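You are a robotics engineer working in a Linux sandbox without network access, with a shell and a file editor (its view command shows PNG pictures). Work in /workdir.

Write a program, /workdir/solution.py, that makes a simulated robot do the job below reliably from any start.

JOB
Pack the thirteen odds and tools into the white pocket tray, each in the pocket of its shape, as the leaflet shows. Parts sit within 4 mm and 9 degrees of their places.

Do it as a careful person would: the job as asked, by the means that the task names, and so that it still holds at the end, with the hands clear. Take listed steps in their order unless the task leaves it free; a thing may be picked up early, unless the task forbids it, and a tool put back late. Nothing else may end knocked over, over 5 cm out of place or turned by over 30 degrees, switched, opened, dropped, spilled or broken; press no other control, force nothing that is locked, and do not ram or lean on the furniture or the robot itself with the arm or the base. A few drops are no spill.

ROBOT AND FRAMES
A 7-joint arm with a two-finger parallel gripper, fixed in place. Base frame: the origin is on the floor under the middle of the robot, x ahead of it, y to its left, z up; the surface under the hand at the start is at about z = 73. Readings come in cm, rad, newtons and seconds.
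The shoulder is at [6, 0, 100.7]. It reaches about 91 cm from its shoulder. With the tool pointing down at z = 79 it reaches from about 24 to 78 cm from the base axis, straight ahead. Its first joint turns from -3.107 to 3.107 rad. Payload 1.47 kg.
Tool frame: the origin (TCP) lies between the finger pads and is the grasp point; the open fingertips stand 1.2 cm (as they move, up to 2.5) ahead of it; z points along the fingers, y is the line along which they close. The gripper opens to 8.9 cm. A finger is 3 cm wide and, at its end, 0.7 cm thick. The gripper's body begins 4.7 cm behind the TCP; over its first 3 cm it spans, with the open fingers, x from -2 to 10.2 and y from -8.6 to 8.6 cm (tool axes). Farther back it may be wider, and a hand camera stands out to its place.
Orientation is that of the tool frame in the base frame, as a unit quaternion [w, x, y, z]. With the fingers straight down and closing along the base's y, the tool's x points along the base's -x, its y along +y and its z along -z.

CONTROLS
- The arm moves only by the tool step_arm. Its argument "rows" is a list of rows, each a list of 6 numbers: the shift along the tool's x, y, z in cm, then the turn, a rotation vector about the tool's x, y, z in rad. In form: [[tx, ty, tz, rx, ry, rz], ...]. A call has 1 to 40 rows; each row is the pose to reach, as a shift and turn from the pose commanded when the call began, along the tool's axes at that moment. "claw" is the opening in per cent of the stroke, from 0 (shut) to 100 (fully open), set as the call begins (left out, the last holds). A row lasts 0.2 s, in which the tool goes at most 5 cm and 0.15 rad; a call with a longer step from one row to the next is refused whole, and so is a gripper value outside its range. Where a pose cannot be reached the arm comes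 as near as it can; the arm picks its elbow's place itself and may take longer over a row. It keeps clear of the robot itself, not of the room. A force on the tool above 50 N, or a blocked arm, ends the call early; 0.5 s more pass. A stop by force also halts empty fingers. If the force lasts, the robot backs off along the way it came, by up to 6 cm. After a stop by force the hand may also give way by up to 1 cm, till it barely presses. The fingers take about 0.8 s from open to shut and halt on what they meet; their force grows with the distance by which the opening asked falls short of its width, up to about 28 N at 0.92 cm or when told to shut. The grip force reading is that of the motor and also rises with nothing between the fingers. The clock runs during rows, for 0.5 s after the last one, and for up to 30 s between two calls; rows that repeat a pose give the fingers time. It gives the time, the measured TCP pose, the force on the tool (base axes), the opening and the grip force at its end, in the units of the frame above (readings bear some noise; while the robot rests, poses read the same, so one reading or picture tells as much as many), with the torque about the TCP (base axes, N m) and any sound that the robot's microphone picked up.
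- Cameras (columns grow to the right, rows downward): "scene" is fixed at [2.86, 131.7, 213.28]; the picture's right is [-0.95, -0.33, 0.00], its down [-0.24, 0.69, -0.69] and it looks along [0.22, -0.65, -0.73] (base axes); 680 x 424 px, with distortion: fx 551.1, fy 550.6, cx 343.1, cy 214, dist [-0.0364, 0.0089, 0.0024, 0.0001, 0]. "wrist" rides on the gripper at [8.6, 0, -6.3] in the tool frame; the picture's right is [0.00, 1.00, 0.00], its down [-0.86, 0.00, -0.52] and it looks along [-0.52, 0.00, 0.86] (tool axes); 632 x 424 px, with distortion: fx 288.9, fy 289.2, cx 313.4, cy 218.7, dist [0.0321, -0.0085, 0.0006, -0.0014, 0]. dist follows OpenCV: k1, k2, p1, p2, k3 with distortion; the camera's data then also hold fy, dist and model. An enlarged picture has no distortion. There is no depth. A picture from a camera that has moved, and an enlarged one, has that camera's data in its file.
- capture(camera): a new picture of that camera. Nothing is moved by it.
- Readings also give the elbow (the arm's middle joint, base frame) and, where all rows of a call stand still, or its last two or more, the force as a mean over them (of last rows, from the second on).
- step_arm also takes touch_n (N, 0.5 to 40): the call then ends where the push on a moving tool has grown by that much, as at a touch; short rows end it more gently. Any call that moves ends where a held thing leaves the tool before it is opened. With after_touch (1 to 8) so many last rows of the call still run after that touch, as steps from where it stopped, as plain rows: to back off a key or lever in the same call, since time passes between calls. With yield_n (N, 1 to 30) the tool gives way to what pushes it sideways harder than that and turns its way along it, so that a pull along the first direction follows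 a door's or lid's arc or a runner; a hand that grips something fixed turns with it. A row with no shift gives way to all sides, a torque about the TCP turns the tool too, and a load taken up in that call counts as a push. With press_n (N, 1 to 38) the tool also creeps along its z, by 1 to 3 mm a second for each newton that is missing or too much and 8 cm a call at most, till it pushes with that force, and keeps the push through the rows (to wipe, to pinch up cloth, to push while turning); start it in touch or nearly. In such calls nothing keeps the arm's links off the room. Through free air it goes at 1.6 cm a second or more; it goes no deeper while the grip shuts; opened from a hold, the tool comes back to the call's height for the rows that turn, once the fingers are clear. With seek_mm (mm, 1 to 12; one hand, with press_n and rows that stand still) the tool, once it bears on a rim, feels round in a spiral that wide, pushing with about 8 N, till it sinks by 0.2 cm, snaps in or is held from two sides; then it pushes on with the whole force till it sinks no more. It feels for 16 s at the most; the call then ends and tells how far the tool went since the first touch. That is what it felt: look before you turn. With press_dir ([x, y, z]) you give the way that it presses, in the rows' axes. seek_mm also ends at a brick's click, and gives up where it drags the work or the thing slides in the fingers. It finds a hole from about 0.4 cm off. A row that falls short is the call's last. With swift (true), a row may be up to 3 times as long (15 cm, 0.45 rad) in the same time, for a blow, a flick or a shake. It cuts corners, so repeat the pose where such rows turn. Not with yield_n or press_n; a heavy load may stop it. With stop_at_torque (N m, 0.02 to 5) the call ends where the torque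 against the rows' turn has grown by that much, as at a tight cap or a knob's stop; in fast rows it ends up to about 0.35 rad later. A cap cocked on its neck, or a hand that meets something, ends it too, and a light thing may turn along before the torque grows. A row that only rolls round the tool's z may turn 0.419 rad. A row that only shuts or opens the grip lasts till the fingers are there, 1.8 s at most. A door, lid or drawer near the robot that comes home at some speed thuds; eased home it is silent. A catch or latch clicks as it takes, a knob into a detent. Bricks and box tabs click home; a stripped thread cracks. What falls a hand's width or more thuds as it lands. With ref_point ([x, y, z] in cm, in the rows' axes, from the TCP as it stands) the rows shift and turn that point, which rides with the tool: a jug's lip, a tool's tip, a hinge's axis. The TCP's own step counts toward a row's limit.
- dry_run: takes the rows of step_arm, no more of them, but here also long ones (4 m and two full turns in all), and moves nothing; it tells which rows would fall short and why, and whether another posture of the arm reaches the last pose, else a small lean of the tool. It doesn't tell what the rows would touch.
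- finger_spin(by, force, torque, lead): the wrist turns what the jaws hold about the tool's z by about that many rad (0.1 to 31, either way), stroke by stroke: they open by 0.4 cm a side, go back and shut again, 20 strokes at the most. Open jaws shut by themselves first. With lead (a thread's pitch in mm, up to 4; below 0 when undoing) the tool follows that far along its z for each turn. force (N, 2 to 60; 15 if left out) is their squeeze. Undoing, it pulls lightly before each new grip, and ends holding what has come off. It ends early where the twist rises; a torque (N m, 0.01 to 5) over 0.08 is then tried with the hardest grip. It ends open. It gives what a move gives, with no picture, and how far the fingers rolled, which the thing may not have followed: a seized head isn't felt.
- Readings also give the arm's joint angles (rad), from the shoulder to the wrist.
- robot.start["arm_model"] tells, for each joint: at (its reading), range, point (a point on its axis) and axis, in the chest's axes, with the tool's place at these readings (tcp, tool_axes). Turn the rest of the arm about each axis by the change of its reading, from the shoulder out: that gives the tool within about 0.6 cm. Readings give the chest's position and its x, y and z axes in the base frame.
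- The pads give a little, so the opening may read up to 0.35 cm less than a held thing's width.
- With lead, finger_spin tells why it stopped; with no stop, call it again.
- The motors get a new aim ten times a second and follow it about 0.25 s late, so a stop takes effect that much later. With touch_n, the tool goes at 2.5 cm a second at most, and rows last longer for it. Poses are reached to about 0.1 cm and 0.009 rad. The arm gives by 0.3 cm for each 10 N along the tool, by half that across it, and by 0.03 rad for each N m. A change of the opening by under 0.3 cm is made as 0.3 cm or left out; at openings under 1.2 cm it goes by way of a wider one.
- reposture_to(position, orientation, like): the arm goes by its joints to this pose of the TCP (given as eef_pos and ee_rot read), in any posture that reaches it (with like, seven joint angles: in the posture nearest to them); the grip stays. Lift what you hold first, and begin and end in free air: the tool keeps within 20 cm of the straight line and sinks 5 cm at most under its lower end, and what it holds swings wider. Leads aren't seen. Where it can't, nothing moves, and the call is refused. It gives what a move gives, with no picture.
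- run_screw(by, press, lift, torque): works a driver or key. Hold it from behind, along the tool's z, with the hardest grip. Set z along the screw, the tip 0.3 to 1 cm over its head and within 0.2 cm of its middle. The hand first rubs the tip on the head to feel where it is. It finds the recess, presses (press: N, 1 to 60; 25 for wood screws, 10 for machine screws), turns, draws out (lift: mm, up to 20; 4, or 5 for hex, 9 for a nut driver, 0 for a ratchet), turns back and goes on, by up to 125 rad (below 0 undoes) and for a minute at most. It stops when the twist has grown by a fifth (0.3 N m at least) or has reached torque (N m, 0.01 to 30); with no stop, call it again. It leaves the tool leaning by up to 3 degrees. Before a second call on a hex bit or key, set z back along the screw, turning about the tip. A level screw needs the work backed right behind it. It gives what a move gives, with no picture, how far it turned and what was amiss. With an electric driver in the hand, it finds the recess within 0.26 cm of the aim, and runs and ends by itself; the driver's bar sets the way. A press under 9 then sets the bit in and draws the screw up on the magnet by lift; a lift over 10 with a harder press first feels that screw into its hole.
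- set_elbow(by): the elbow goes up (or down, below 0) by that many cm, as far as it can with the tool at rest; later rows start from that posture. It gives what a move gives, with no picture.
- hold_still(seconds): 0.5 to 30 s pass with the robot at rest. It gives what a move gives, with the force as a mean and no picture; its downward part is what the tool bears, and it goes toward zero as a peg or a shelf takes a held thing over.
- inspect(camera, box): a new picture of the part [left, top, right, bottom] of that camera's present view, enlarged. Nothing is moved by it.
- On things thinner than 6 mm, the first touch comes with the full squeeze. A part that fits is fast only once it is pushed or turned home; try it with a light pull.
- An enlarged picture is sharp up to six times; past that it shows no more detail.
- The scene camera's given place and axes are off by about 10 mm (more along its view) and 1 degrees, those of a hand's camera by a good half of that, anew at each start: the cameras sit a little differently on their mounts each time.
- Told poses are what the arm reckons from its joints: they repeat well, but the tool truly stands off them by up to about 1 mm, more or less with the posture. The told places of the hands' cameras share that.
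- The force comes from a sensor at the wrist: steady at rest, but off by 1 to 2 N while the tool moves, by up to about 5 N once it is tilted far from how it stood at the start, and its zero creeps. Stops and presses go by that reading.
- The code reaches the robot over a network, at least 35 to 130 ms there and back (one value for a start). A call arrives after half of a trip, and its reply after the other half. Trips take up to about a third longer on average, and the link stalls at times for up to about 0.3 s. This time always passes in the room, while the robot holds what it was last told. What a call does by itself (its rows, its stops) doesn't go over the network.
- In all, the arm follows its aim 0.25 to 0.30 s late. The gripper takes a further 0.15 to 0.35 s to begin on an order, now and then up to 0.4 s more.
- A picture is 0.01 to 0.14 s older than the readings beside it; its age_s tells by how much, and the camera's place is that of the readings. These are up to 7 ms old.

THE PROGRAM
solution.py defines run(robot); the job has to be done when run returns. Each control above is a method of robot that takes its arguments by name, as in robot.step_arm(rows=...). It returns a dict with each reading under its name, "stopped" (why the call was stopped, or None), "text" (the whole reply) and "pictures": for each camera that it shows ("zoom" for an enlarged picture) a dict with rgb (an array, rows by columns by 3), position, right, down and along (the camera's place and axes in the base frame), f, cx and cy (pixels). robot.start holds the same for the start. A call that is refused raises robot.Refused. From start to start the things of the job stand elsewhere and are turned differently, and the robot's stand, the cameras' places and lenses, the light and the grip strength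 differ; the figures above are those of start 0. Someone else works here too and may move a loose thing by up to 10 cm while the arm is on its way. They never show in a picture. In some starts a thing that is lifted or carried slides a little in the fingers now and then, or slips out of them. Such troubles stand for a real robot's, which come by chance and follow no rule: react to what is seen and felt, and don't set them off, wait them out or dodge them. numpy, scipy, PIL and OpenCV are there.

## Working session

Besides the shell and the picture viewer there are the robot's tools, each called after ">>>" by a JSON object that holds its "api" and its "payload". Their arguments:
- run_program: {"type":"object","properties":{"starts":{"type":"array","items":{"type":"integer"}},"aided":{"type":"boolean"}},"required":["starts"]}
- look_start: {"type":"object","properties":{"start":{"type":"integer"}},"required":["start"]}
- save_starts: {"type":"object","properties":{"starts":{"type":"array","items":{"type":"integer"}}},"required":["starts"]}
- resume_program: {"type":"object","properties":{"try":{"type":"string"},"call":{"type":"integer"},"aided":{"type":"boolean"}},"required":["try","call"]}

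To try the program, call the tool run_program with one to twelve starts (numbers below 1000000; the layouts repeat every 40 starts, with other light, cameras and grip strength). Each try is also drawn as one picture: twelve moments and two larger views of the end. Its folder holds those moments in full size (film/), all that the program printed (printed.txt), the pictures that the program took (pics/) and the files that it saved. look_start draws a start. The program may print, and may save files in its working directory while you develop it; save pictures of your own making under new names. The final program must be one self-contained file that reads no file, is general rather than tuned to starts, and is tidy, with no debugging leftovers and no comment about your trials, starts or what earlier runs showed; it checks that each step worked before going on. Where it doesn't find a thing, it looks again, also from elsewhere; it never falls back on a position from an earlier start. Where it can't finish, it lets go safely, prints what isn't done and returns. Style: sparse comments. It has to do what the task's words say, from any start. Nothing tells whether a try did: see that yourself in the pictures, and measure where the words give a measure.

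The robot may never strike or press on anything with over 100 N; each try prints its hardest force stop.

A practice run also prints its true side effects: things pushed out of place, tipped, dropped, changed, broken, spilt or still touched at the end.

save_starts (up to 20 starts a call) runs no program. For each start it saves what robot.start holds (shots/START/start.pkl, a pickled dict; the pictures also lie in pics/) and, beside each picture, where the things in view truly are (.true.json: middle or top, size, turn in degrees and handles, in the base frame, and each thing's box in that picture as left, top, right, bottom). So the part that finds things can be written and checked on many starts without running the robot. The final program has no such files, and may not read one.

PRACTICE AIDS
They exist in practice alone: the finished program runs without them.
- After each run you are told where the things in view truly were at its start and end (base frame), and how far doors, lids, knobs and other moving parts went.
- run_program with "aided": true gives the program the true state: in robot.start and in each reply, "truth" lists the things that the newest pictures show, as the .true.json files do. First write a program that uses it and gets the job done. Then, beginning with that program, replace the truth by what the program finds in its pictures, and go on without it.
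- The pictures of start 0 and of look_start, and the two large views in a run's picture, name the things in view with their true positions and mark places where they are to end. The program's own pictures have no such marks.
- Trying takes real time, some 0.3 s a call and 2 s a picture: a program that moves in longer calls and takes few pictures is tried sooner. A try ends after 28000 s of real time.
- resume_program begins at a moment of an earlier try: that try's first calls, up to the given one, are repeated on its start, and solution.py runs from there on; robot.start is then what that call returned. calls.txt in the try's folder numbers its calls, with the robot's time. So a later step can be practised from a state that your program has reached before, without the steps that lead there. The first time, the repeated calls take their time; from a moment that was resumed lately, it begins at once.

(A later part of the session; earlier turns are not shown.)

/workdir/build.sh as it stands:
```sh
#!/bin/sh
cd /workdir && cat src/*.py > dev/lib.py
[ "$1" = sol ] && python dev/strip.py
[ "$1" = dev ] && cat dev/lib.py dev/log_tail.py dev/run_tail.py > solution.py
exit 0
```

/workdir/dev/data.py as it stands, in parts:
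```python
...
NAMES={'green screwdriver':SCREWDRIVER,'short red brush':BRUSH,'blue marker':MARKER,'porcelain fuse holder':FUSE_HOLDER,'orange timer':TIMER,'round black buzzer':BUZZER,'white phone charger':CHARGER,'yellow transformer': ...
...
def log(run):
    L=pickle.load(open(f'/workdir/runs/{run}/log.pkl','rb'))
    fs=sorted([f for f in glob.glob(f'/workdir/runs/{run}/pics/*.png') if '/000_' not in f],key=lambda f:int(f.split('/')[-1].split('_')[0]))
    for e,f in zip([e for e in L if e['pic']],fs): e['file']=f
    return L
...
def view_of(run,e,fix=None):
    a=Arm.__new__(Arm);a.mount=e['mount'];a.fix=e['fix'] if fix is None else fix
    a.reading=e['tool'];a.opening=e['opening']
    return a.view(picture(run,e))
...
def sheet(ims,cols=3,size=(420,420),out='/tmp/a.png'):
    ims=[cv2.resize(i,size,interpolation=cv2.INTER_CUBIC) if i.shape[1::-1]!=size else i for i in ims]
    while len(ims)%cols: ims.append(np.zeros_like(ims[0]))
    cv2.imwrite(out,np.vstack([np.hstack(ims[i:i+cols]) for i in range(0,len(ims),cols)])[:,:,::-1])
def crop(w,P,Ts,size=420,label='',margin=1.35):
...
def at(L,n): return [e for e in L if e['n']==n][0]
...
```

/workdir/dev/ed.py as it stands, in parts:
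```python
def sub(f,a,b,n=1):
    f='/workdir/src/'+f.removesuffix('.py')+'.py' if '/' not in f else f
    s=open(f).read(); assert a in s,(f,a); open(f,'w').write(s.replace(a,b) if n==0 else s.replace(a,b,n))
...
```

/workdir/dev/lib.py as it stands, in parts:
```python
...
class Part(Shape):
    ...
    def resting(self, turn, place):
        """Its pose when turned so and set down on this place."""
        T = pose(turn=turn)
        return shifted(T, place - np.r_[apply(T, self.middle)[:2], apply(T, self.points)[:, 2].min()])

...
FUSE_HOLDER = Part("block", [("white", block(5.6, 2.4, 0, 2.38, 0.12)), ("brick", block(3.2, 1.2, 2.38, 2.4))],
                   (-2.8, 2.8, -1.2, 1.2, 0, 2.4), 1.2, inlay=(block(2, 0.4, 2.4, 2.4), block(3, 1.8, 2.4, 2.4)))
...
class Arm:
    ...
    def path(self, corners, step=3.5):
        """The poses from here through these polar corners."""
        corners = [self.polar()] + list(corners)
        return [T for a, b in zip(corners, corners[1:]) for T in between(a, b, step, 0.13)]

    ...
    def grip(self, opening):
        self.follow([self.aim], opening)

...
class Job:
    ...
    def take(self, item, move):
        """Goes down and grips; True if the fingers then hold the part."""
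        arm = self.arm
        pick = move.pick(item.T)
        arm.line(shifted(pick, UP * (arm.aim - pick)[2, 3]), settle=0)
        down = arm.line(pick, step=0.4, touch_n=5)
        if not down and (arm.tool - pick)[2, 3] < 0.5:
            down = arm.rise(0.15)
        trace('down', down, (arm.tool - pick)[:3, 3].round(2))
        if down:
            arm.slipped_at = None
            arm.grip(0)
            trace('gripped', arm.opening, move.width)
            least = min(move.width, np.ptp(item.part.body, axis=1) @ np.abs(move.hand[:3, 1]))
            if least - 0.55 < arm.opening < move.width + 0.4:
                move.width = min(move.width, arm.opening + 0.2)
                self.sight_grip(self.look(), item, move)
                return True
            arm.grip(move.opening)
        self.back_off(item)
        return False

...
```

```bash
cd /workdir; cat src/c_wtable.py; cat dev/data.py dev/mk.py dev/ed.py dev/run_tail.py; ls runs | tail -30
```

```text
# ---------------------------------------------------------------- the table from above

PLAN_LOW = np.array([-25.0, -85.0])
PLAN = np.dstack(np.meshgrid(np.arange(PLAN_LOW[0], 110, 0.5), np.arange(PLAN_LOW[1], 95, 0.5)))


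def plan_cell(points):
    """Where points lie on the plan, as columns and rows."""
    return np.clip(np.round((np.asarray(points)[..., :2] - PLAN_LOW) * 2), 0, np.array(PLAN.shape[1::-1]) - 1).astype(int)


def footprint(shape, T):
    return cv2.convexHull(plan_cell(apply(T, shape.points)).astype(np.int32))


def ground_plan(view, z):
    """The picture as seen from above on the level z, and where it is valid."""
    uv = view.project(np.dstack([PLAN, np.full(PLAN.shape[:2], z)]))
    return view.sample(uv), view.sees(uv) & (view.pick(view.known, uv) == 0)


def relief(view, z):
    rgb, valid = ground_plan(view, z)
    grey = np.log(rgb.min(2) + 25)
    return np.clip(grey - cv2.GaussianBlur(grey, (0, 0), 4), -0.25, 0.25) * valid, valid


def match_pattern(detail, patches, ground, yaws, weight):
    """For each turn the best match of a drawing, given as (corners, brightness), with the plan; best first."""
    half = int(2 * max(np.linalg.norm(corners, axis=1).max() for corners, _ in patches)) + 6
    matches = []
    for yaw in yaws:
        pattern = np.full((2 * half + 1,) * 2, ground, np.float32)
        for corners, brightness in patches:
            corners = (corners @ pose(turn=(0, 0, yaw))[:2, :2].T * 2 + half) * 16
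            cv2.fillPoly(pattern, [corners.round().astype(np.int32)], brightness, shift=4)
        pattern -= cv2.GaussianBlur(pattern, (0, 0), 4)
        score = cv2.filter2D(detail, -1, pattern, borderType=cv2.BORDER_CONSTANT) * weight
        cell = np.unravel_index(score.argmax(), score.shape)
        matches.append((score[cell], yaw, PLAN[cell]))
    return sorted(matches, key=lambda match: -match[0])


def find_tray(view, table, load=()):
    """Matches the pattern of pockets over all turns and fits the best few matches. load: the parts in it."""
    detail, _ = relief(view, table + TRAY_TOP)
    weight = 1 / (np.sqrt(cv2.GaussianBlur(detail ** 2, (0, 0), 16)) + 0.03)
    patches = [(corners, 0.55 if i else 1.0) for i, corners in enumerate(TRAY.rings)]
    guesses = [pose((*at, table), (0, 0, yaw))
               for _, yaw, at in match_pattern(detail, patches, 0.35, np.arange(0, 2 * PI, PI / 45), weight)]
    spread = (2, 2, 1.5, 0.02, 0.02, 0.1)
    return best_tray(fit_pose([view], TRAY, T, spread, 0.9, [(part, T @ seat) for part, seat in load])
                     for T in guesses[:4 + len(load) // 3])


def tray_near(view, T):
    """Fits the tray, which seems to lie a few centimetres off this pose while the camera's own isn't known."""
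    spread = (2, 2, 2, 0.03, 0.03, 0.05)
    fit = fit_pose([view], TRAY, fit_pose([view], TRAY, T, spread, 1.2).T, spread, 0.2)
    if fit.support < 0.8:
        other = fit_pose([view], TRAY, find_tray(view, T[2, 3]).T, spread, 0.2)
        if np.linalg.norm((other.T - T)[:3, 3]) < 6 and angle_between(other.T, T) < 0.2:
            return best_tray([fit, other])
    return fit


def best_tray(fits):
    return max(fits, key=lambda fit: fit.support * min(1.0, fit.seen / 200))


def find_leaflet(views, tray):
    """Finds the bright foot of the sheet beyond the tray; None if nothing is like it."""
    details, valid = zip(*(relief(view, tray[2, 3]) for view in views))
    detail = (sum(details) / np.maximum(sum(valid), 1)).astype(np.float32)
    outward = unit(tray[:2, 3] - SHOULDER[:2])
    offset = PLAN - tray[:2, 3]
    allowed = (offset @ outward > 10) & (np.linalg.norm(offset, axis=2) < 42)
    patches = [(rectangle(0.75, 0, 1.5, 42), 1.0), (rectangle(-1, 0, 2, 46), -0.6)]
    score, yaw, at = match_pattern(detail, patches, 0.0, heading(outward) + np.arange(-0.9, 0.9, 0.025), allowed)[0]
    trace('leaflet', round(score))
    return pose((*at, tray[2, 3]), (0, 0, yaw)) if score > 25 else None


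def find_clutter(views, tray):
    """The cells of the plan that don't look like the bare table round the tray."""
    local = np.abs((PLAN - tray[:2, 3]) @ tray[:2, :2])
    around = (local < (27, 23)).all(2) & (local > (17, 13)).any(2)
    odd = seen = 0
    for view in views:
        rgb, valid = ground_plan(view, tray[2, 3])
        cells = colour_cell(rgb)
        if (valid & around).sum() > 1000:
            share = np.bincount(cells[valid & around], minlength=np.prod(CELLS)) / (valid & around).sum()
            odd, seen = odd + valid * (blur_cells(share)[cells] < 0.002), seen + valid
    return cv2.morphologyEx(np.uint8(odd > 0.45 * seen), cv2.MORPH_OPEN, np.ones((3, 3), np.uint8))


def calibrate(sightings, tray):
    """From views of the tray, each with its fit: the camera's true pose on its mount, the tray, and what is left."""
    corners = TRAY.rims(np.eye(4))[0]

    def misses(x):
        expected = apply(tray @ pose(x[6:9], (0, 0, x[9])), corners)
        found = [apply(view.told @ pose(x[:3], x[3:6]) @ inv(view.pose) @ T, corners) for view, T in sightings]
        return np.r_[(found - expected).ravel(), x[:6] * (0.02, 0.02, 0.02, 2, 2, 2)]

    best = least_squares(misses, np.zeros(10), loss="soft_l1", f_scale=0.1)
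    x = best.x
    return pose(x[:3], x[3:6]), tray @ pose(x[6:9], (0, 0, x[9])), np.abs(best.fun[:-6]).reshape(-1, 12).max(1)
import sys,pickle,glob,json; sys.path.insert(0,'/workdir/dev')
from lib import *
np.set_printoptions(suppress=True,linewidth=200,precision=3)
NAMES={'green screwdriver':SCREWDRIVER,'short red brush':BRUSH,'blue marker':MARKER,'porcelain fuse holder':FUSE_HOLDER,'orange timer':TIMER,'round black buzzer':BUZZER,'white phone charger':CHARGER,'yellow transformer':TRANSFORMER,'dark red scent bottle':BOTTLE,'teal block battery':BATTERY,'tall blue capacitor':CAPACITOR,'round silver motor':MOTOR}
NAME={v:k.split()[-1] for k,v in NAMES.items()}
def tpose(t): return pose([*t['centre'][:2],t['foot_top_z'][0]],[0,0,np.radians(t['yaw'])])
def layout(s):
    out={}
    for f in glob.glob(f'/workdir/shots/{s%40}/pics/*.true.json'):
        for t in json.load(open(f))['things']: out[(t['name'],round(t['centre'][0]),round(t['centre'][1]))]=t
    return list(out.values())
S8=(0,1,2,6,7,8,16,23,30,33,36,39)
def views008(s):
    fix=pickle.load(open('/workdir/dev/fix008.pkl','rb'))[s]
    out=[]
    V=pickle.load(open(f'/workdir/runs/008_start{s}/views.pkl','rb'))[:8]
    for v in V:
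        w=View(v,fix)
        for h in finger_hulls(v['open']): w.cover(w.blind,apply(v['tool'],h))
        out.append(w)
    tr={}
    for v in V:
        for t in v['truth']: tr[(t['name'],round(t['centre'][0]),round(t['centre'][1]))]=t
    return out,list(tr.values())
def zooms0():
    he=pickle.load(open('/workdir/dev/he0.pkl','rb'))
    return [(View(v,pose(he[:3],he[3:6])),v['truth']) for v in pickle.load(open('/workdir/dev/views0.pkl','rb')) if v['name'] in NAMES]
def draw(im,w,P,T,col=(255,0,255),k=1):
    uv=w.project(apply(T,P.outline(apply(inv(T),w.eye),w.f*k,300)[0]))
    for p in uv: cv2.circle(im,tuple((((p+.5)*k-.5)*16).astype(int)),10,col,-1,cv2.LINE_AA,4)
S9=(0,1,2,5,6,7,15,16,19,21,29,32)
def log(run):
    L=pickle.load(open(f'/workdir/runs/{run}/log.pkl','rb'))
    fs=sorted([f for f in glob.glob(f'/workdir/runs/{run}/pics/*.png') if '/000_' not in f],key=lambda f:int(f.split('/')[-1].split('_')[0]))
    for e,f in zip([e for e in L if e['pic']],fs): e['file']=f
    return L
def picture(run,e):
    c,p=list(e['pic'].items())[0]
    return dict(p,rgb=cv2.imread(e['file'])[:,:,::-1])
def view_of(run,e,fix=None):
    a=Arm.__new__(Arm);a.mount=e['mount'];a.fix=e['fix'] if fix is None else fix
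    a.reading=e['tool'];a.opening=e['opening']
    return a.view(picture(run,e))
def load(run,fix=None):
    L=log(run);tr={}
    for e in L:
        for t in e['out'].get('truth') or (): tr[(t['name'],round(t['centre'][0]),round(t['centre'][1]))]=t
    return [view_of(run,e,fix) for e in L if 'tool' in e],list(tr.values())
ITEM={s[0]:s[1] for s in STEPS}
def sheet(ims,cols=3,size=(420,420),out='/tmp/a.png'):
    ims=[cv2.resize(i,size,interpolation=cv2.INTER_CUBIC) if i.shape[1::-1]!=size else i for i in ims]
    while len(ims)%cols: ims.append(np.zeros_like(ims[0]))
    cv2.imwrite(out,np.vstack([np.hstack(ims[i:i+cols]) for i in range(0,len(ims),cols)])[:,:,::-1])
def crop(w,P,Ts,size=420,label='',margin=1.35):
    uv=w.project(apply(Ts[0],P.points)); c=(uv.min(0)+uv.max(0))/2; h=max(20,(uv.max(0)-uv.min(0)).max()/2*margin); k=size/2/h
    M=np.array([[k,0,size/2-k*c[0]],[0,k,size/2-k*c[1]]])
    im=cv2.warpAffine(w.rgb,M,(size,size),flags=cv2.INTER_CUBIC)
    for T,col in zip(Ts,((255,0,255),(0,255,255),(0,255,0))):
        if col is None: continue
        uv=w.project(apply(T,P.outline(apply(inv(T),w.eye),w.f*k/3,300)[0])); uv=uv[w.sees(uv)]
        for p in uv: cv2.circle(im,tuple(((p*k+M[:,2])*16).astype(int)),14,col,-1,cv2.LINE_AA,4)
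    cv2.putText(im,str(label),(4,16),0,0.55,(255,255,0),1,cv2.LINE_AA)
    return im
def matches(w,P,T,reach=0.06,size=500,around=None,things=(),label=''):
    """crop with model outline (magenta) and found edges (green trusted)"""
    uv=w.project(apply(T,P.points if around is None else around)); c=(uv.min(0)+uv.max(0))/2; h=(uv.max(0)-uv.min(0)).max()/2*1.12; k=size/2/h
    M=np.array([[k,0,size/2-k*c[0]],[0,k,size/2-k*c[1]]]); im=cv2.warpAffine(w.rgb,M,(size,size),flags=cv2.INTER_CUBIC)
    m=match_outline(w,P,T,max(1.6,reach*w.f/np.linalg.norm(T[:3,3]-w.eye)),things)
    if m:
        for p,q,t in zip(w.project(apply(T,m[0])),m[2],m[3]):
            cv2.circle(im,tuple(((p*k+M[:,2])*16).astype(int)),10,(255,0,255),-1,cv2.LINE_AA,4)
            if t>0.3: cv2.circle(im,tuple(((q*k+M[:,2])*16).astype(int)),10,(0,255,255),-1,cv2.LINE_AA,4)
    cv2.putText(im,str(label),(4,16),0,0.55,(255,255,0),1,cv2.LINE_AA)
    return im
def scene_at(L,n):
    st=[s for e in L if e['n']<=n for s in e.get('steps',())][-1][3]
    sc=Scene(); sc.tray=st['tray']; sc.leaflet=st['leaflet']
    for it in sc.items: it.T,it.packed=st['items'][it.name]; it.last=it.T
    return sc
def job_at(L,n):
    j=Job.__new__(Job); j.scene=scene_at(L,n); j.held=None; return j
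def at(L,n): return [e for e in L if e['n']==n][0]
def against(sc,view,rims=True,tray=True):
    import copy
    view=copy.copy(view);view.odds_cache={}
    if tray: view.known=1-masked(view,[(TRAY_BULK,sc.tray)])|masked(view,sc.things())
    view.blind=view.blind.copy()
    if rims:
        for ring in TRAY.rings:
            pts=np.linspace(ring,np.roll(ring,-1,0),6,axis=1).reshape(-1,2)
            cv2.polylines(view.blind,[(16*view.project(apply(sc.tray,np.c_[pts,np.full(len(pts),TRAY_TOP)]))).astype(np.int32)],True,1,3,shift=4)
    return view
import sys
s=''.join(open(f'/workdir/dev/{n}.py').read() for n in('lib','log_tail','run_tail'))
open('/workdir/solution.py','w').write(s.replace('#HOOKS',open(f'/workdir/dev/{sys.argv[1]}.py').read()+'\n'+'\n'.join(sys.argv[2:])+'\n\n'))
def sub(f,a,b,n=1):
    f='/workdir/src/'+f.removesuffix('.py')+'.py' if '/' not in f else f
    s=open(f).read(); assert a in s,(f,a); open(f,'w').write(s.replace(a,b) if n==0 else s.replace(a,b,n))
def between(f,a,b,new):
    f='/workdir/src/'+f.removesuffix('.py')+'.py' if '/' not in f else f
    s=open(f).read(); i=s.index(a); j=s.index(b,i) if b else len(s); open(f,'w').write(s[:i]+new+s[j:])


_trace = []


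def trace(*a):
    _trace.append(' '.join(str(x) for x in (_spy.n, *a)))
    if LOG:
        LOG[-1].setdefault('trace', []).append(a)


def _state(job):
    s = job.scene
    return dict(tray=s.tray, leaflet=s.leaflet, items={i.name: (i.T, i.packed) for i in s.items},
                held=job.held and (job.held.name, job.grip))


def _wrap(name):
    f = getattr(Job, name)

    def g(self, *a, **k):
        before = _state(self)
        e = LOG[-1] if LOG else {}
        out = f(self, *a, **k)
        if name == 'take':
            e = LOG[-1]
        e.setdefault('steps', []).append((name, [getattr(x, 'name', None) for x in a], before, _state(self)))
        return out
    setattr(Job, name, g)


for _n in ('sight_held', 'seated', 'refresh', 'take'):
    _wrap(_n)


def hooks(job):
    pass


#HOOKS
def run(robot):
    global _spy
    import time
    np.set_printoptions(suppress=True, linewidth=200, legacy='1.25')
    _spy = _Spy(robot)
    try:
        job = Job(_spy)
        hooks(job)
        job.run()
    finally:
        _dump()
        open('trace.txt', 'w').write('\n'.join(_trace) + '\n')
        print('cpu', round(time.process_time()), 'calls', _spy.n)
035_start208
035_start209
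035_start211
036_start213
036_start214
036_start216
036_start223
036_start226
036_start236
037_start211
038_start130
038_start132
038_start134
038_start141
038_start143
038_start150
039_start143
039_start150
040_start150
040_start44
040_start62
040_start64
040_start72
040_start74
041_start100
041_start102
041_start103
041_start107
041_start64
041_start72
```

```bash
cd /workdir; sed -n 328,372p src/f_job.py; cat dev/x_drop.py dev/judge.py; cat dev/t_slips.py | head -50
```

```text
        limit = len(beyond) + 16
        for move in moves:
            pick, place = move.pick(item.T), self.scene.target(move) @ move.hand
            if any(alike(T, other) for T in (pick, place) for other in beyond):
                continue
            if in_reach((pick, 7), (pick, 0), (pick, 5), (place, 5), (place, 0)):
                trace('move', item.name, move.home, round(move.cost, 1), move.skew, to_polar(pick).round(2), to_polar(place).round(2))
                return move
            beyond.append(place if in_reach((pick, 7), (pick, 0), (pick, 5)) else pick)
            trace('beyond', 'place' if beyond[-1] is place else 'pick', to_polar(beyond[-1]).round(2))
            if len(beyond) == limit:
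                return None

    def choose(self, item):
        arm, scene = self.arm, self.scene
        for again in (False, True):
            beyond = []
            move = (self.first_in_reach(item, scene.moves_home(item, arm.aim), beyond)
                    or self.first_in_reach(item, scene.moves_aside(item, arm.aim), beyond))
            if move or again or not beyond or not self.unwind():
                trace('no move', item.name, item.T[:3, 3].round(1), item.T[2, :3].round(2)) if not move else 0
                return move

    def close_in(self, item):
        """Brings the open fingers just over the part, as often as it takes; returns the move that then holds."""
        scene, part = self.scene, item.part
        move, low, stuck = None, False, False
        for _ in range(10):
            move, planned = move or self.choose(item), item.T
            top = apply(planned, part.points)[:, 2].max()
            if move:
                level = top + 0.8 if low else max(top + 2, scene.table + 8.5)
                arrived = self.travel(self.above(move.pick(planned), move.opening, level), move.opening)
            elif stuck:
                if not (part is BRUSH and item.T[2, 2] < 0.7 and self.drag(item, tipping=True)):
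                    self.drag(item, tipping=False)
                return None
            else:
                arrived, low, stuck = self.travel(self.station_over(planned, 14), STROKE), False, True
            if not arrived:
                move, low = None, False
                continue
            views = [self.look()]
            if not low and scene.near_tray(item):


def hooks(job):
    rng = np.random.default_rng(int(abs(job.arm.joints[0]) * 1e4) + SEED)
    done, deliver = set(), job.deliver

    def dropping(item, move):
        arm, scene = job.arm, job.scene
        if not move.home or item.name in done or (ONLY and item.name not in ONLY):
            return deliver(item, move)
        done.add(item.name)
        goal = job.above(scene.target(move) @ inv(job.grip), move.width, scene.table + TRAY_TOP + 2)
        poses = arm.path(job.route(goal, arm.opening))
        way = np.array([np.linalg.norm((T - arm.aim)[:2, 3]) for T in poses])
        u = rng.uniform()
        if u < EARLY:
            n = rng.integers(1, max(2, (way < 4).sum() + 1))
        elif u < 0.85:
            n = min((way < rng.uniform(5, 20)).sum(), len(poses) - 1)
        else:
            n = int(len(poses) * rng.uniform(0.6, 0.95))
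        arm.follow(poses[:max(n - 1, 1)], settle=0)
        if arm.stopped:
            return False
        arm.follow((poses[max(n - 1, 1):] + poses[-1:] * 3)[:3], move.width + 1.0, settle=0)
        arm.slipped_at = arm.tool
        trace('DROP', item.name, apply(arm.tool @ job.grip, item.part.middle).round(1))
        return False
    job.deliver = dropping


SEED, ONLY, EARLY = 0, (), 0.35
"""verdict per run from the last truth seen + trace summary (aided runs)"""
import sys,os; sys.path.insert(0,'/workdir/dev')
from data import *
def verdict(things):
    tray=tpose([t for t in things if 'tray' in t['name']][0]);bad=[];worst=0
    for name,P,x,y,turn in STEPS:
        seat=tray@pose((x,y,TRAY_TOP-P.depth),(0,0,turn));mid=apply(seat,P.middle)
        ts=[t for t in things if NAMES.get(t['name']) is P]
        if not ts: bad.append(name+' unseen');continue
        t=min(ts,key=lambda t:np.linalg.norm(t['centre']-mid));d=np.linalg.norm(t['centre']-mid)
        n=P.repeats or P.turns;a=abs(np.degrees(wrap(np.radians(t['yaw'])-heading(seat[:3,0]),2*PI/n))) if n else 0
        worst=max(worst,d)
        if d>.35 or a>8 or t['tilt']>5: bad.append(f'{name} {d:.1f}cm {a:.0f}deg tilt {t["tilt"]}')
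    return bad or f'ALL IN ({worst:.2f})'
for pat in sys.argv[1:]:
  for r in sorted(map(os.path.basename,glob.glob(f'/workdir/runs/{pat}*' if '_' not in pat else f'/workdir/runs/{pat}')),key=lambda r:(r[:3],int(r.split('start')[1].split('_')[0]))):
    tr=open(f'/workdir/runs/{r}/trace.txt').read().split('\n')
    order=[]
    for l in tr:
        w=l.split()
        if len(w)>2 and w[1]=='move':
            nm=' '.join(w[2:4]) if w[2] in('fuse','first','second') else w[2]
            if not order or order[-1]!=nm: order.append(nm)
    cnt=lambda k:sum(k in l for l in tr)
    L=pickle.load(open(f'/workdir/runs/{r}/log.pkl','rb'));th=[t for e in [e for e in L if e['call']=='capture'][-2:] for t in e['out'].get('truth') or ()]
    print(r,verdict(th) if any('tray' in t['name'] for t in th) else '-','order ok' if order==[s[0] for s in STEPS] else order,{k.strip():cnt(k) for k in('slipped',' slid ','lowered','askew','no room',' dry ','tray lost','reposture','down False',' short ') if cnt(k)},open(f'/workdir/runs/{r}/printed.txt').read().strip()[-200:].replace('\n',' | '))
import os
from data import *
for run in sorted(os.listdir('runs')):
    if not os.path.exists(f'runs/{run}/log.pkl') or int(run[:3])<13 or run=='038_start143': continue
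    L=pickle.load(open(f'runs/{run}/log.pkl','rb'))
    take=None
    for i,e in enumerate(L):
        for s in e.get('steps',()):
            if s[0]=='take' and s[3]['held']: take=(e,s,[x for x in L[:i] if 'eef_pos' in x['out']][-1]['out'])
        o=e['out']
        if 'left the tool' in (o.get('stopped') or '') and take and not any(t[0]=='DROP' for x in L[i-1:i+2] for t in x.get('trace',())):
            name=take[1][3]['held'][0]; P=ITEM[name]; p0=np.array(take[2]['eef_pos']); p=np.array(o['eef_pos'])
            ts=[t for x in L[i+1:i+8] for t in x['out'].get('truth') or () if NAMES.get(t['name']) is P]
            t=min(ts[-2:],key=lambda t:np.linalg.norm(t['centre']-p)) if ts else None
            print(run,e['n'],name,'dt %.1f'%(o['clock']-take[2]['clock']),'up %.1f'%(p-p0)[2],'along %.1f'%np.linalg.norm((p-p0)[:2]),t and ('rolled %.1f tilt %d'%(np.linalg.norm((t['centre']-p)[:2]),t['tilt'])))
```

```bash
cd /workdir; grep -n "bottle" runs/041_start107/trace.txt | head -20; grep -n "" runs/041_start107/calls.txt | sed -n 1,3p
```

```text
11:26 found bottle 0.73 [14.7 38.  76.4] [ 0. -0.  1.]
207:528 move bottle True 3.6 (0, 0) [ 1.35 39.   77.14 -0.   -0.    0.58] [ 0.82 59.81 77.75  0.    0.01 -0.03]
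208:531 sight bottle (0.87, 0.9, 1.0, array([ 0.06, -0.07, -0.03]))
209:533 sight bottle (0.87, 0.9, 1.0, array([ 0.  ,  0.01, -0.01]))
214:539 slipped bottle
215:627 found bottle 0.3 [50.6 19.7 78.4] [-0.  0.  1.]
216:628 move bottle True 1.8 (0, 0) [ 0.42 48.74 79.17 -0.04 -0.02  0.38] [ 0.82 59.8  77.75 -0.   -0.   -0.03]
217:634 sight bottle (0.15, 0.19, 1.0, array([3.58, 9.34, 1.43]))
218:677 found bottle 0.29 [49.9 17.5 78.5] [0.  0.1 1. ]
219:678 move bottle True 2.0 (0, 0) [ 0.38 47.15 79.44  0.04  0.02  0.42] [ 0.82 59.64 77.9  -0.   -0.1  -0.03]
220:684 sight bottle (0.08, 0.47, 1.0, array([1.54, 1.49, 3.53]))
324:924 found bottle 0.5 [52.9 28.  78.5] [ 0.  -0.1 -1. ]
325:925 move bottle False 5.7 (0, 0) [ 0.52 55.05 80.45  0.75  0.27 -1.32] [ 0.19 58.73 76.03 -0.8   0.03 -1.6 ]
326:931 sight bottle (0.05, 0.14, 1.0, array([-25.4 ,  -5.33,  -5.81]))
327:974 found bottle 0.37 [43.8 38.6 78.2] [ 0.1 -0.7  0.7]
328:975 move bottle True 3.5 (0, 0) [ 0.79 54.23 78.81  0.76  0.21  1.69] [ 0.82 59.79 77.75  0.    0.   -0.03]
329:981 sight bottle (0.12, 0.25, 0.96, array([ 6.11, -7.  ,  0.17]))
330:1024 found bottle 0.33 [50.2 18.8 78.5] [-0.1  0.   1. ]
331:1025 move bottle True 1.9 (0, 0) [ 0.41 47.99 79.36 -0.13 -0.06  0.42] [ 0.82 59.81 77.83 -0.   -0.02 -0.03]
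332:1031 sight bottle (0.2, 0.34, 0.31, array([1.76, 9.7 , 1.38]))
1:1 1.6 s step_arm
2:2 6.9 s step_arm
3:3 7.8 s set_elbow
```

```bash
cd /workdir; cp -r src /tmp/src_v9; python - <<'E'
import sys; sys.path.insert(0,'dev')
from ed import *
sub('f_job',"""            arm.slipped_at = None
            arm.grip(0)
""","""            arm.grip(0)
            arm.slipped_at = None
""")
E
./build.sh; sed -n 30,75p runs/041_start72/trace.txt | cut -c1-200; cd dev; python - <<'E'
from data import *
run='041_start72';L=log(run)
ims=[]
for n in (145,148,152,156,159):
    e=at(L,n);v=view_of(run,e)
    t=[t for t in e['out']['truth'] if NAMES.get(t['name']) is FUSE_HOLDER]
    print(n,t and {k:t[0][k] for k in('centre','yaw','tilt')})
    T=FUSE_HOLDER.resting((0,0,0),np.array([59.4,14.8,74.]))
    ims.append(crop(v,FUSE_HOLDER,[T],margin=2.2,label=n))
sheet(ims)
E
```

```text
52 move brush True 13.2 (-0.7, 0) [ 0.34 79.85 76.47  0.49 -0.6   0.68] [ 0.51 50.51 78.   -0.77 -0.12 -1.41]
55 sight brush (0.66, 0.67, 1.0, array([-0.13, -0.1 ,  0.03]))
57 sight brush (0.64, 0.65, 0.9, array([0.03, 0.01, 0.02]))
59 down True [0.02 0.05 0.04]
60 short stopped in row 1: the held thing left the tool; the commande [0.02 0.06 0.02] [-0. -0.  0.]
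60 gripped 2.6 2.6
61 in hand 0.51 151 [ 0.2   0.3  -0.01] [ 0.001 -0.001  0.01 ]
63 slipped brush
69 found brush 0.61 [49.6 25.3 76.4] [-0.1 -0.3  0.9]
70 move brush True 3.4 (0, 0) [ 0.49 51.54 78.83 -0.06  0.32 -1.38] [ 0.51 50.54 78.1  -0.11 -0.02 -1.4 ]
76 sight brush (0.6, 0.73, 1.0, array([ 0.19,  0.15, -0.56]))
77 move brush True 2.6 (0, 0) [ 0.5  50.75 78.5  -0.01  0.03 -1.37] [ 0.51 50.6  77.99 -0.02 -0.   -1.4 ]
83 sight brush (0.67, 0.71, 1.0, array([ 0.01, -0.05,  0.04]))
86 sight brush (0.65, 0.67, 1.0, array([-0.04,  0.  , -0.05]))
88 down True [0.04 0.02 0.  ]
89 gripped 2.6 2.6
90 in hand 0.67 159 [ 0.1  -0.11  0.06] [-0.     0.    -0.004]
92 held 0.58
92 line up 0.14 0.95
94 held 0.63
94 line up 0.1 0.93
96 lowered 0.05 False to seat 0.0 [ 0.09 -0.05]
102 seated brush 0.66 [0.02 0.05 0.04]
104 move marker True 4.9 (0, 0) [ 1.05 66.23 76.47  0.    0.    0.46] [ 0.83 50.46 77.71 -0.    0.    1.42]
107 sight marker (0.9, 0.91, 1.0, array([ 0.01, -0.03,  0.  ]))
109 sight marker (0.89, 0.93, 1.0, array([0.01, 0.01, 0.  ]))
111 down True [-0.03  0.06  0.01]
112 gripped 1.83 1.9
113 in hand 0.92 198 [ 0.03 -0.01 -0.04] [ 0.001 -0.    -0.001]
116 held 0.88
116 line up 0.15 0.89
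118 held 0.89
118 line up 0.1 0.89
120 lowered 0.02 False to seat 0.16 [0.11 0.03]
126 seated marker 0.9 [ 0.09 -0.01 -0.01]
128 move fuse holder True 4.4 (0, 0) [ 0.09 63.64 76.64 -0.   -0.    1.26] [ 0.47 46.61 77.64  0.   -0.    0.2 ]
131 sight fuse holder (0.92, 0.95, 1.0, array([-0.01,  0.  ,  0.05]))
133 sight fuse holder (0.89, 0.96, 1.0, array([ 0.  , -0.04,  0.  ]))
135 down True [ 0.02 -0.01  0.  ]
136 gripped 5.61 5.6
137 in hand 0.97 249 [0.04 0.05 0.03] [ 0.002 -0.001 -0.   ]
139 DROP fuse holder [57.8 16.1 80.4]
139 slipped fuse holder
148 found fuse holder 0.6 [58.9 14.9 74.3] [0. 0. 1.]
149 move fuse holder True 5.9 (0, 0) [ 0.27 55.09 77.06 -0.    0.   -0.96] [ 0.47 46.66 78.05 -0.   -0.   -1.36]
152 sight fuse holder (0.31, 0.51, 0.61, array([ 0.97, -1.97,  2.74]))
145 {'centre': [59.4, 14.8, 75.6], 'yaw': -34.0, 'tilt': 39}
148 {'centre': [59.4, 14.8, 75.6], 'yaw': -34.0, 'tilt': 39}
152 {'centre': [59.4, 14.8, 75.6], 'yaw': -34.0, 'tilt': 39}
156 {'centre': [59.4, 14.8, 75.6], 'yaw': -34.0, 'tilt': 39}
159 {'centre': [59.4, 14.8, 75.6], 'yaw': -34.0, 'tilt': 39}
```

View /tmp/a.png

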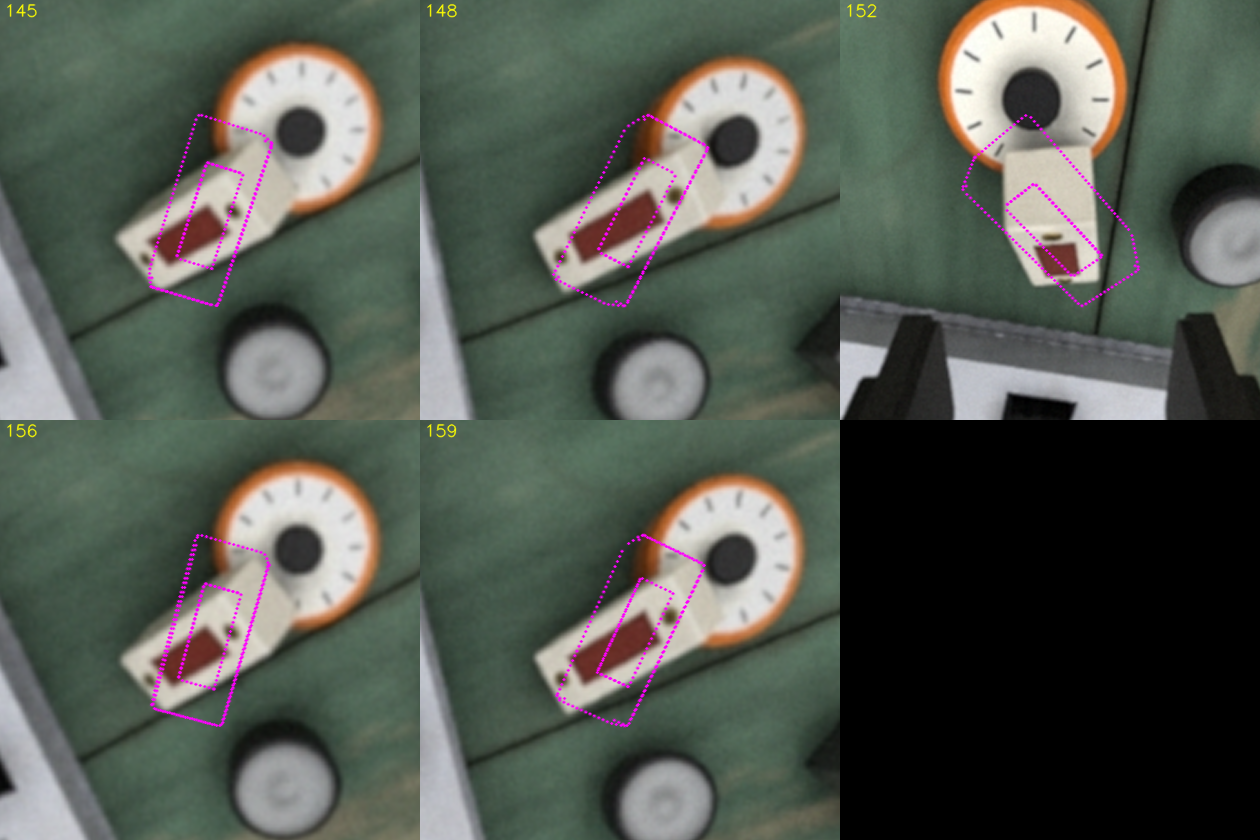

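```bash
cd /workdir; diff -r /tmp/src_v9 src; cat src/c_vision.py
```

```text
diff -r /tmp/src_v9/f_job.py src/f_job.py
424d423
<             arm.slipped_at = None
425a425
>             arm.slipped_at = None


# ---------------------------------------------------------------- pictures

class View:
    """One picture and its camera. fix is the camera's true pose in the frame that the robot reports."""

    def __init__(self, picture, fix=None):
        self.rgb = np.ascontiguousarray(picture["rgb"][..., :3])
        self.smooth = cv2.GaussianBlur(self.rgb.astype(np.float32), (0, 0), 0.7)
        self.size = np.array(self.rgb.shape[1::-1])
        self.f = float(picture["f"])
        self.focal = np.array([self.f, picture.get("fy", self.f)])
        self.centre = np.array([picture["cx"], picture["cy"]])
        self.dist = np.array(picture.get("dist", np.zeros(5)), float)
        self.told = frame(picture["right"], picture["down"], picture["along"], picture["position"])
        self.pose = self.told if fix is None else self.told @ fix
        self.blind = np.zeros(self.rgb.shape[:2], np.uint8)
        self.known = np.zeros_like(self.blind)
        self.odds_cache = {}

    @property
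    def eye(self):
        return self.pose[:3, 3]

    def project(self, points):
        local = (np.asarray(points) - self.eye) @ self.pose[:3, :3]
        depth = np.maximum(local[..., 2], 0.5)
        x, y = np.clip(local[..., 0] / depth, -9, 9), np.clip(local[..., 1] / depth, -9, 9)
        if self.dist.any():
            k1, k2, p1, p2, k3 = self.dist
            r = np.minimum(x * x + y * y, 2.5)
            gain = 1 + r * (k1 + r * (k2 + r * k3))
            x, y = (x * gain + 2 * p1 * x * y + p2 * (r + 2 * x * x), y * gain + p1 * (r + 2 * y * y) + 2 * p2 * x * y)
        return np.stack([x, y], -1) * self.focal + self.centre

    def on_level(self, pixels, z):
        """Where these pixels' rays meet the level z."""
        flat = (np.array(pixels, float).reshape(-1, 1, 2) - self.centre) / self.focal
        flat = cv2.undistortPoints(flat, np.eye(3), self.dist).reshape(-1, 2)
        rays = np.column_stack([flat, np.ones(len(flat))]) @ self.pose[:3, :3].T
        return self.eye + rays * ((z - self.eye[2]) / np.minimum(rays[:, 2], -0.05))[:, None]

    def pick(self, image, uv):
        col = np.clip(uv[..., 0] + 0.5, 0, self.size[0] - 1).astype(int)
        row = np.clip(uv[..., 1] + 0.5, 0, self.size[1] - 1).astype(int)
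        return image[row, col]

    def sees(self, uv):
        return ((uv > 2) & (uv < self.size - 3)).all(-1) & (self.pick(self.blind, uv) == 0)

    def sample(self, uv, image=None):
        uv = uv.astype(np.float32)
        return cv2.remap(self.smooth if image is None else image, uv[..., 0], uv[..., 1], cv2.INTER_LINEAR,
                         borderMode=cv2.BORDER_REPLICATE)

    def cover(self, mask, points):
        hull = cv2.convexHull(np.clip(self.project(points), -3000, 3000).astype(np.int32))
        cv2.fillConvexPoly(mask, hull, 1)

    def without(self, loops):
        """A copy that is blind to these closed lines."""
        view = copy.copy(self)
        view.blind = self.blind.copy()
        lines = [np.linspace(loop, np.roll(loop, -1, 0), 6, axis=1).reshape(-1, 3) for loop in loops]
        cv2.polylines(view.blind, [(16 * self.project(line)).astype(np.int32) for line in lines], True, 1, 3, shift=4)
        return view

    def against(self, ground):
        """A copy in which colours have to stand out from the pixels of this mask."""
        view = copy.copy(self)
        view.known, view.odds_cache = 1 - ground, {}
        return view

    def cells(self):
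        return colour_cell(self.smooth).astype(np.int16)

    def odds(self, colour, lit=0.5):
        """For each colour cell, the log odds that it shows this material rather than just anything in the picture."""
        if not self.odds_cache:
            common = np.bincount(self.cells[(self.blind | self.known) == 0], minlength=np.prod(CELLS))
            self.odds_cache["common"] = blur_cells(np.float32(common / max(common.sum(), 1))) + 0.05 / len(common)
        if (colour, lit) not in self.odds_cache:
            share = np.clip(lit, 0.04, 0.96)
            table = np.log(np.array([1 - share, share]) @ PALETTE[colour] / self.odds_cache["common"] + 1e-9)
            self.odds_cache[colour, lit] = np.float32(np.clip(table, -3, 3))
        return self.odds_cache[colour, lit]


def hidden(eye, points, things, grow=0.1):
    """Which points lie behind one of these (shape, pose) pairs."""
    out = np.zeros(len(points), bool)
    rays = points - eye
    for shape, T in things:
        to_middle = apply(T, shape.middle) - eye
        near = np.linalg.norm(np.cross(unit(rays), to_middle), axis=1) < shape.radius + grow
        if near.any():
            out[near] |= shape.cast(apply(inv(T), eye), rays[near] @ T[:3, :3], grow)[0] < 1
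    return out


def find_edges(view, uv, normal, reach, colours=None):
    """Looks along each normal for an edge: between the given colours, or else from dark to bright."""
    s = np.arange(-np.ceil(reach) - 2, np.ceil(reach) + 2.1, 0.5)
    line = uv[:, None] + s[:, None] * normal[:, None]
    rgb = view.sample(line)
    step = rgb[:, 4:] - rgb[:, :-4]
    level = (rgb[:, 4:] + rgb[:, :-4]).mean(2) / 2
    size = np.maximum(step.min(2), 0) * 1.7 if colours is None else np.linalg.norm(step, axis=2)
    strength = size / np.sqrt(level + 30) * 11
    worth = np.log(np.minimum(strength, 70) + 1e-3) - 0.5 * (s[2:-2] / (0.7 * reach)) ** 2
    fits = np.zeros_like(size)
    if colours is None:
        bright = rgb.min(2)
        fits = -6 * np.maximum(0, 0.9 - bright[:, 4:] / (bright[:, len(s) // 2:].max(1, keepdims=True) + 1))
    else:
        for own, sign in ((0, -1), (1, 1)):
            for colour in set(colours[own]) - {-1}:
                rows = colours[own] == colour
                inner, outer = (view.odds(colour)[view.pick(view.cells, line[rows, 2:-2] + k * sign * normal[rows, None])]
                                for k in (2.0, -2.5))
                fits[rows] += 0.35 * np.minimum(inner, 1) + 0.25 * np.clip(inner - outer, -2, 3)
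    worth += fits
    worth[:, 1:-1][(size[:, 1:-1] < size[:, 2:]) | (size[:, 1:-1] < size[:, :-2])] = -99
    k = worth[:, 1:-1].argmax(1) + 1
    i = np.arange(len(k))
    a, b, c = size[i, k - 1], size[i, k], size[i, k + 1]
    offset = s[k + 2] + 0.25 * np.clip((a - c) / np.minimum(a - 2 * b + c, -1e-6), -1, 1)
    found = uv + offset[:, None] * normal
    weight = np.clip((strength[i, k] - 7) / 18, 0, 1) * np.clip(1 + fits[i, k], 0, 1) * (worth[i, k] > -50)
    return found, weight * view.sees(found)


class Fit:
    """A pose, the share of its visible outline that the pictures bear out, and how many points of it show."""

    def __init__(self, T, support=0.0, seen=0):
        self.T, self.support, self.seen = T, support, seen
        self.rating = self.visible = 0.0


def match_outline(view, model, T, reach, things):
    """The model's visible outline points, each with its normal in the picture, the edge found there and its trust."""
    local, across, colours = model.outline(apply(inv(T), view.eye), view.f, 420)
    points = apply(T, local)
    uv = view.project(points)
    keep = view.sees(uv)
    keep[keep] = ~hidden(view.eye, points[keep], things)
    if keep.sum() < 8:
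        return None
    points, uv, across = points[keep], uv[keep], across[keep] @ T[:3, :3].T
    normal = unit(view.project(points + 0.02 * across) - uv)
    if colours is None:
        along = unit(view.project(points + 0.02 * np.cross(across, T[:3, 2])) - uv)
        normal = unit(normal - along * (normal * along).sum(1, keepdims=True))
    return local[keep], normal, *find_edges(view, uv, normal, reach, None if colours is None else colours[:, keep])


def fit_pose(views, model, prior, spread, reach, things=(), base=None):
    """Moves a model onto the edges in these pictures. spread: the shifts and turns to expect, in the frame base."""
    middle = apply(prior, model.middle)
    base = pose(middle) if base is None else base
    spin = np.r_[0, 0, 0, base[:3, :3].T @ prior[:3, :3] @ model.axis]
    firm = np.diag(1 / np.array(spread, float) ** 2) + 1e5 * np.outer(spin, spin)
    scales = np.array([view.f / np.linalg.norm(middle - view.eye) for view in views])
    finest = np.maximum(1.6, 0.035 * scales)
    widest = np.maximum(reach * scales, finest)
    count = 2 + int(np.log(widest / finest).max() / 0.4)
    x = np.zeros(6)

    def placed(x):
        return base @ pose(x[:3], x[3:]) @ inv(base) @ prior

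    def misses(x):
        return np.concatenate([((views[k].project(apply(placed(x), local)) - found) * normal).sum(1)
                               for k, (local, normal, found, _) in matches.items()])

    for reaches in [*np.geomspace(widest, finest, count), finest]:
        matches = {k: match for k, view in enumerate(views)
                   if (match := match_outline(view, model, placed(x), reaches[k], things))}
        if not matches:
            return Fit(placed(x))
        source = np.concatenate([np.full(len(match[0]), k) for k, match in matches.items()])
        trust = np.concatenate([match[3] for match in matches.values()])
        miss = misses(x)
        slope = np.column_stack([(misses(x + d) - miss) / 1e-4 for d in np.eye(6) * 1e-4])
        noise = (np.maximum(0.5, 0.02 * scales[source]) * np.maximum(1, np.sqrt(np.bincount(source) / 60))[source])
        step = np.zeros(6)
        for _ in range(4):
            weight = trust / (1 + ((miss + slope @ step) / (0.35 * reaches[source])) ** 2) ** 2 / noise ** 2
            step = -np.linalg.solve(slope.T @ (slope * weight[:, None]) + firm, slope.T @ (weight * miss) + firm @ x)
        x = x + step
    close = np.exp(-0.5 * (misses(x) / (0.55 * finest[source])) ** 2)
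    return Fit(placed(x), float((np.minimum(1, 2 * trust) * close).mean()), len(source))
```

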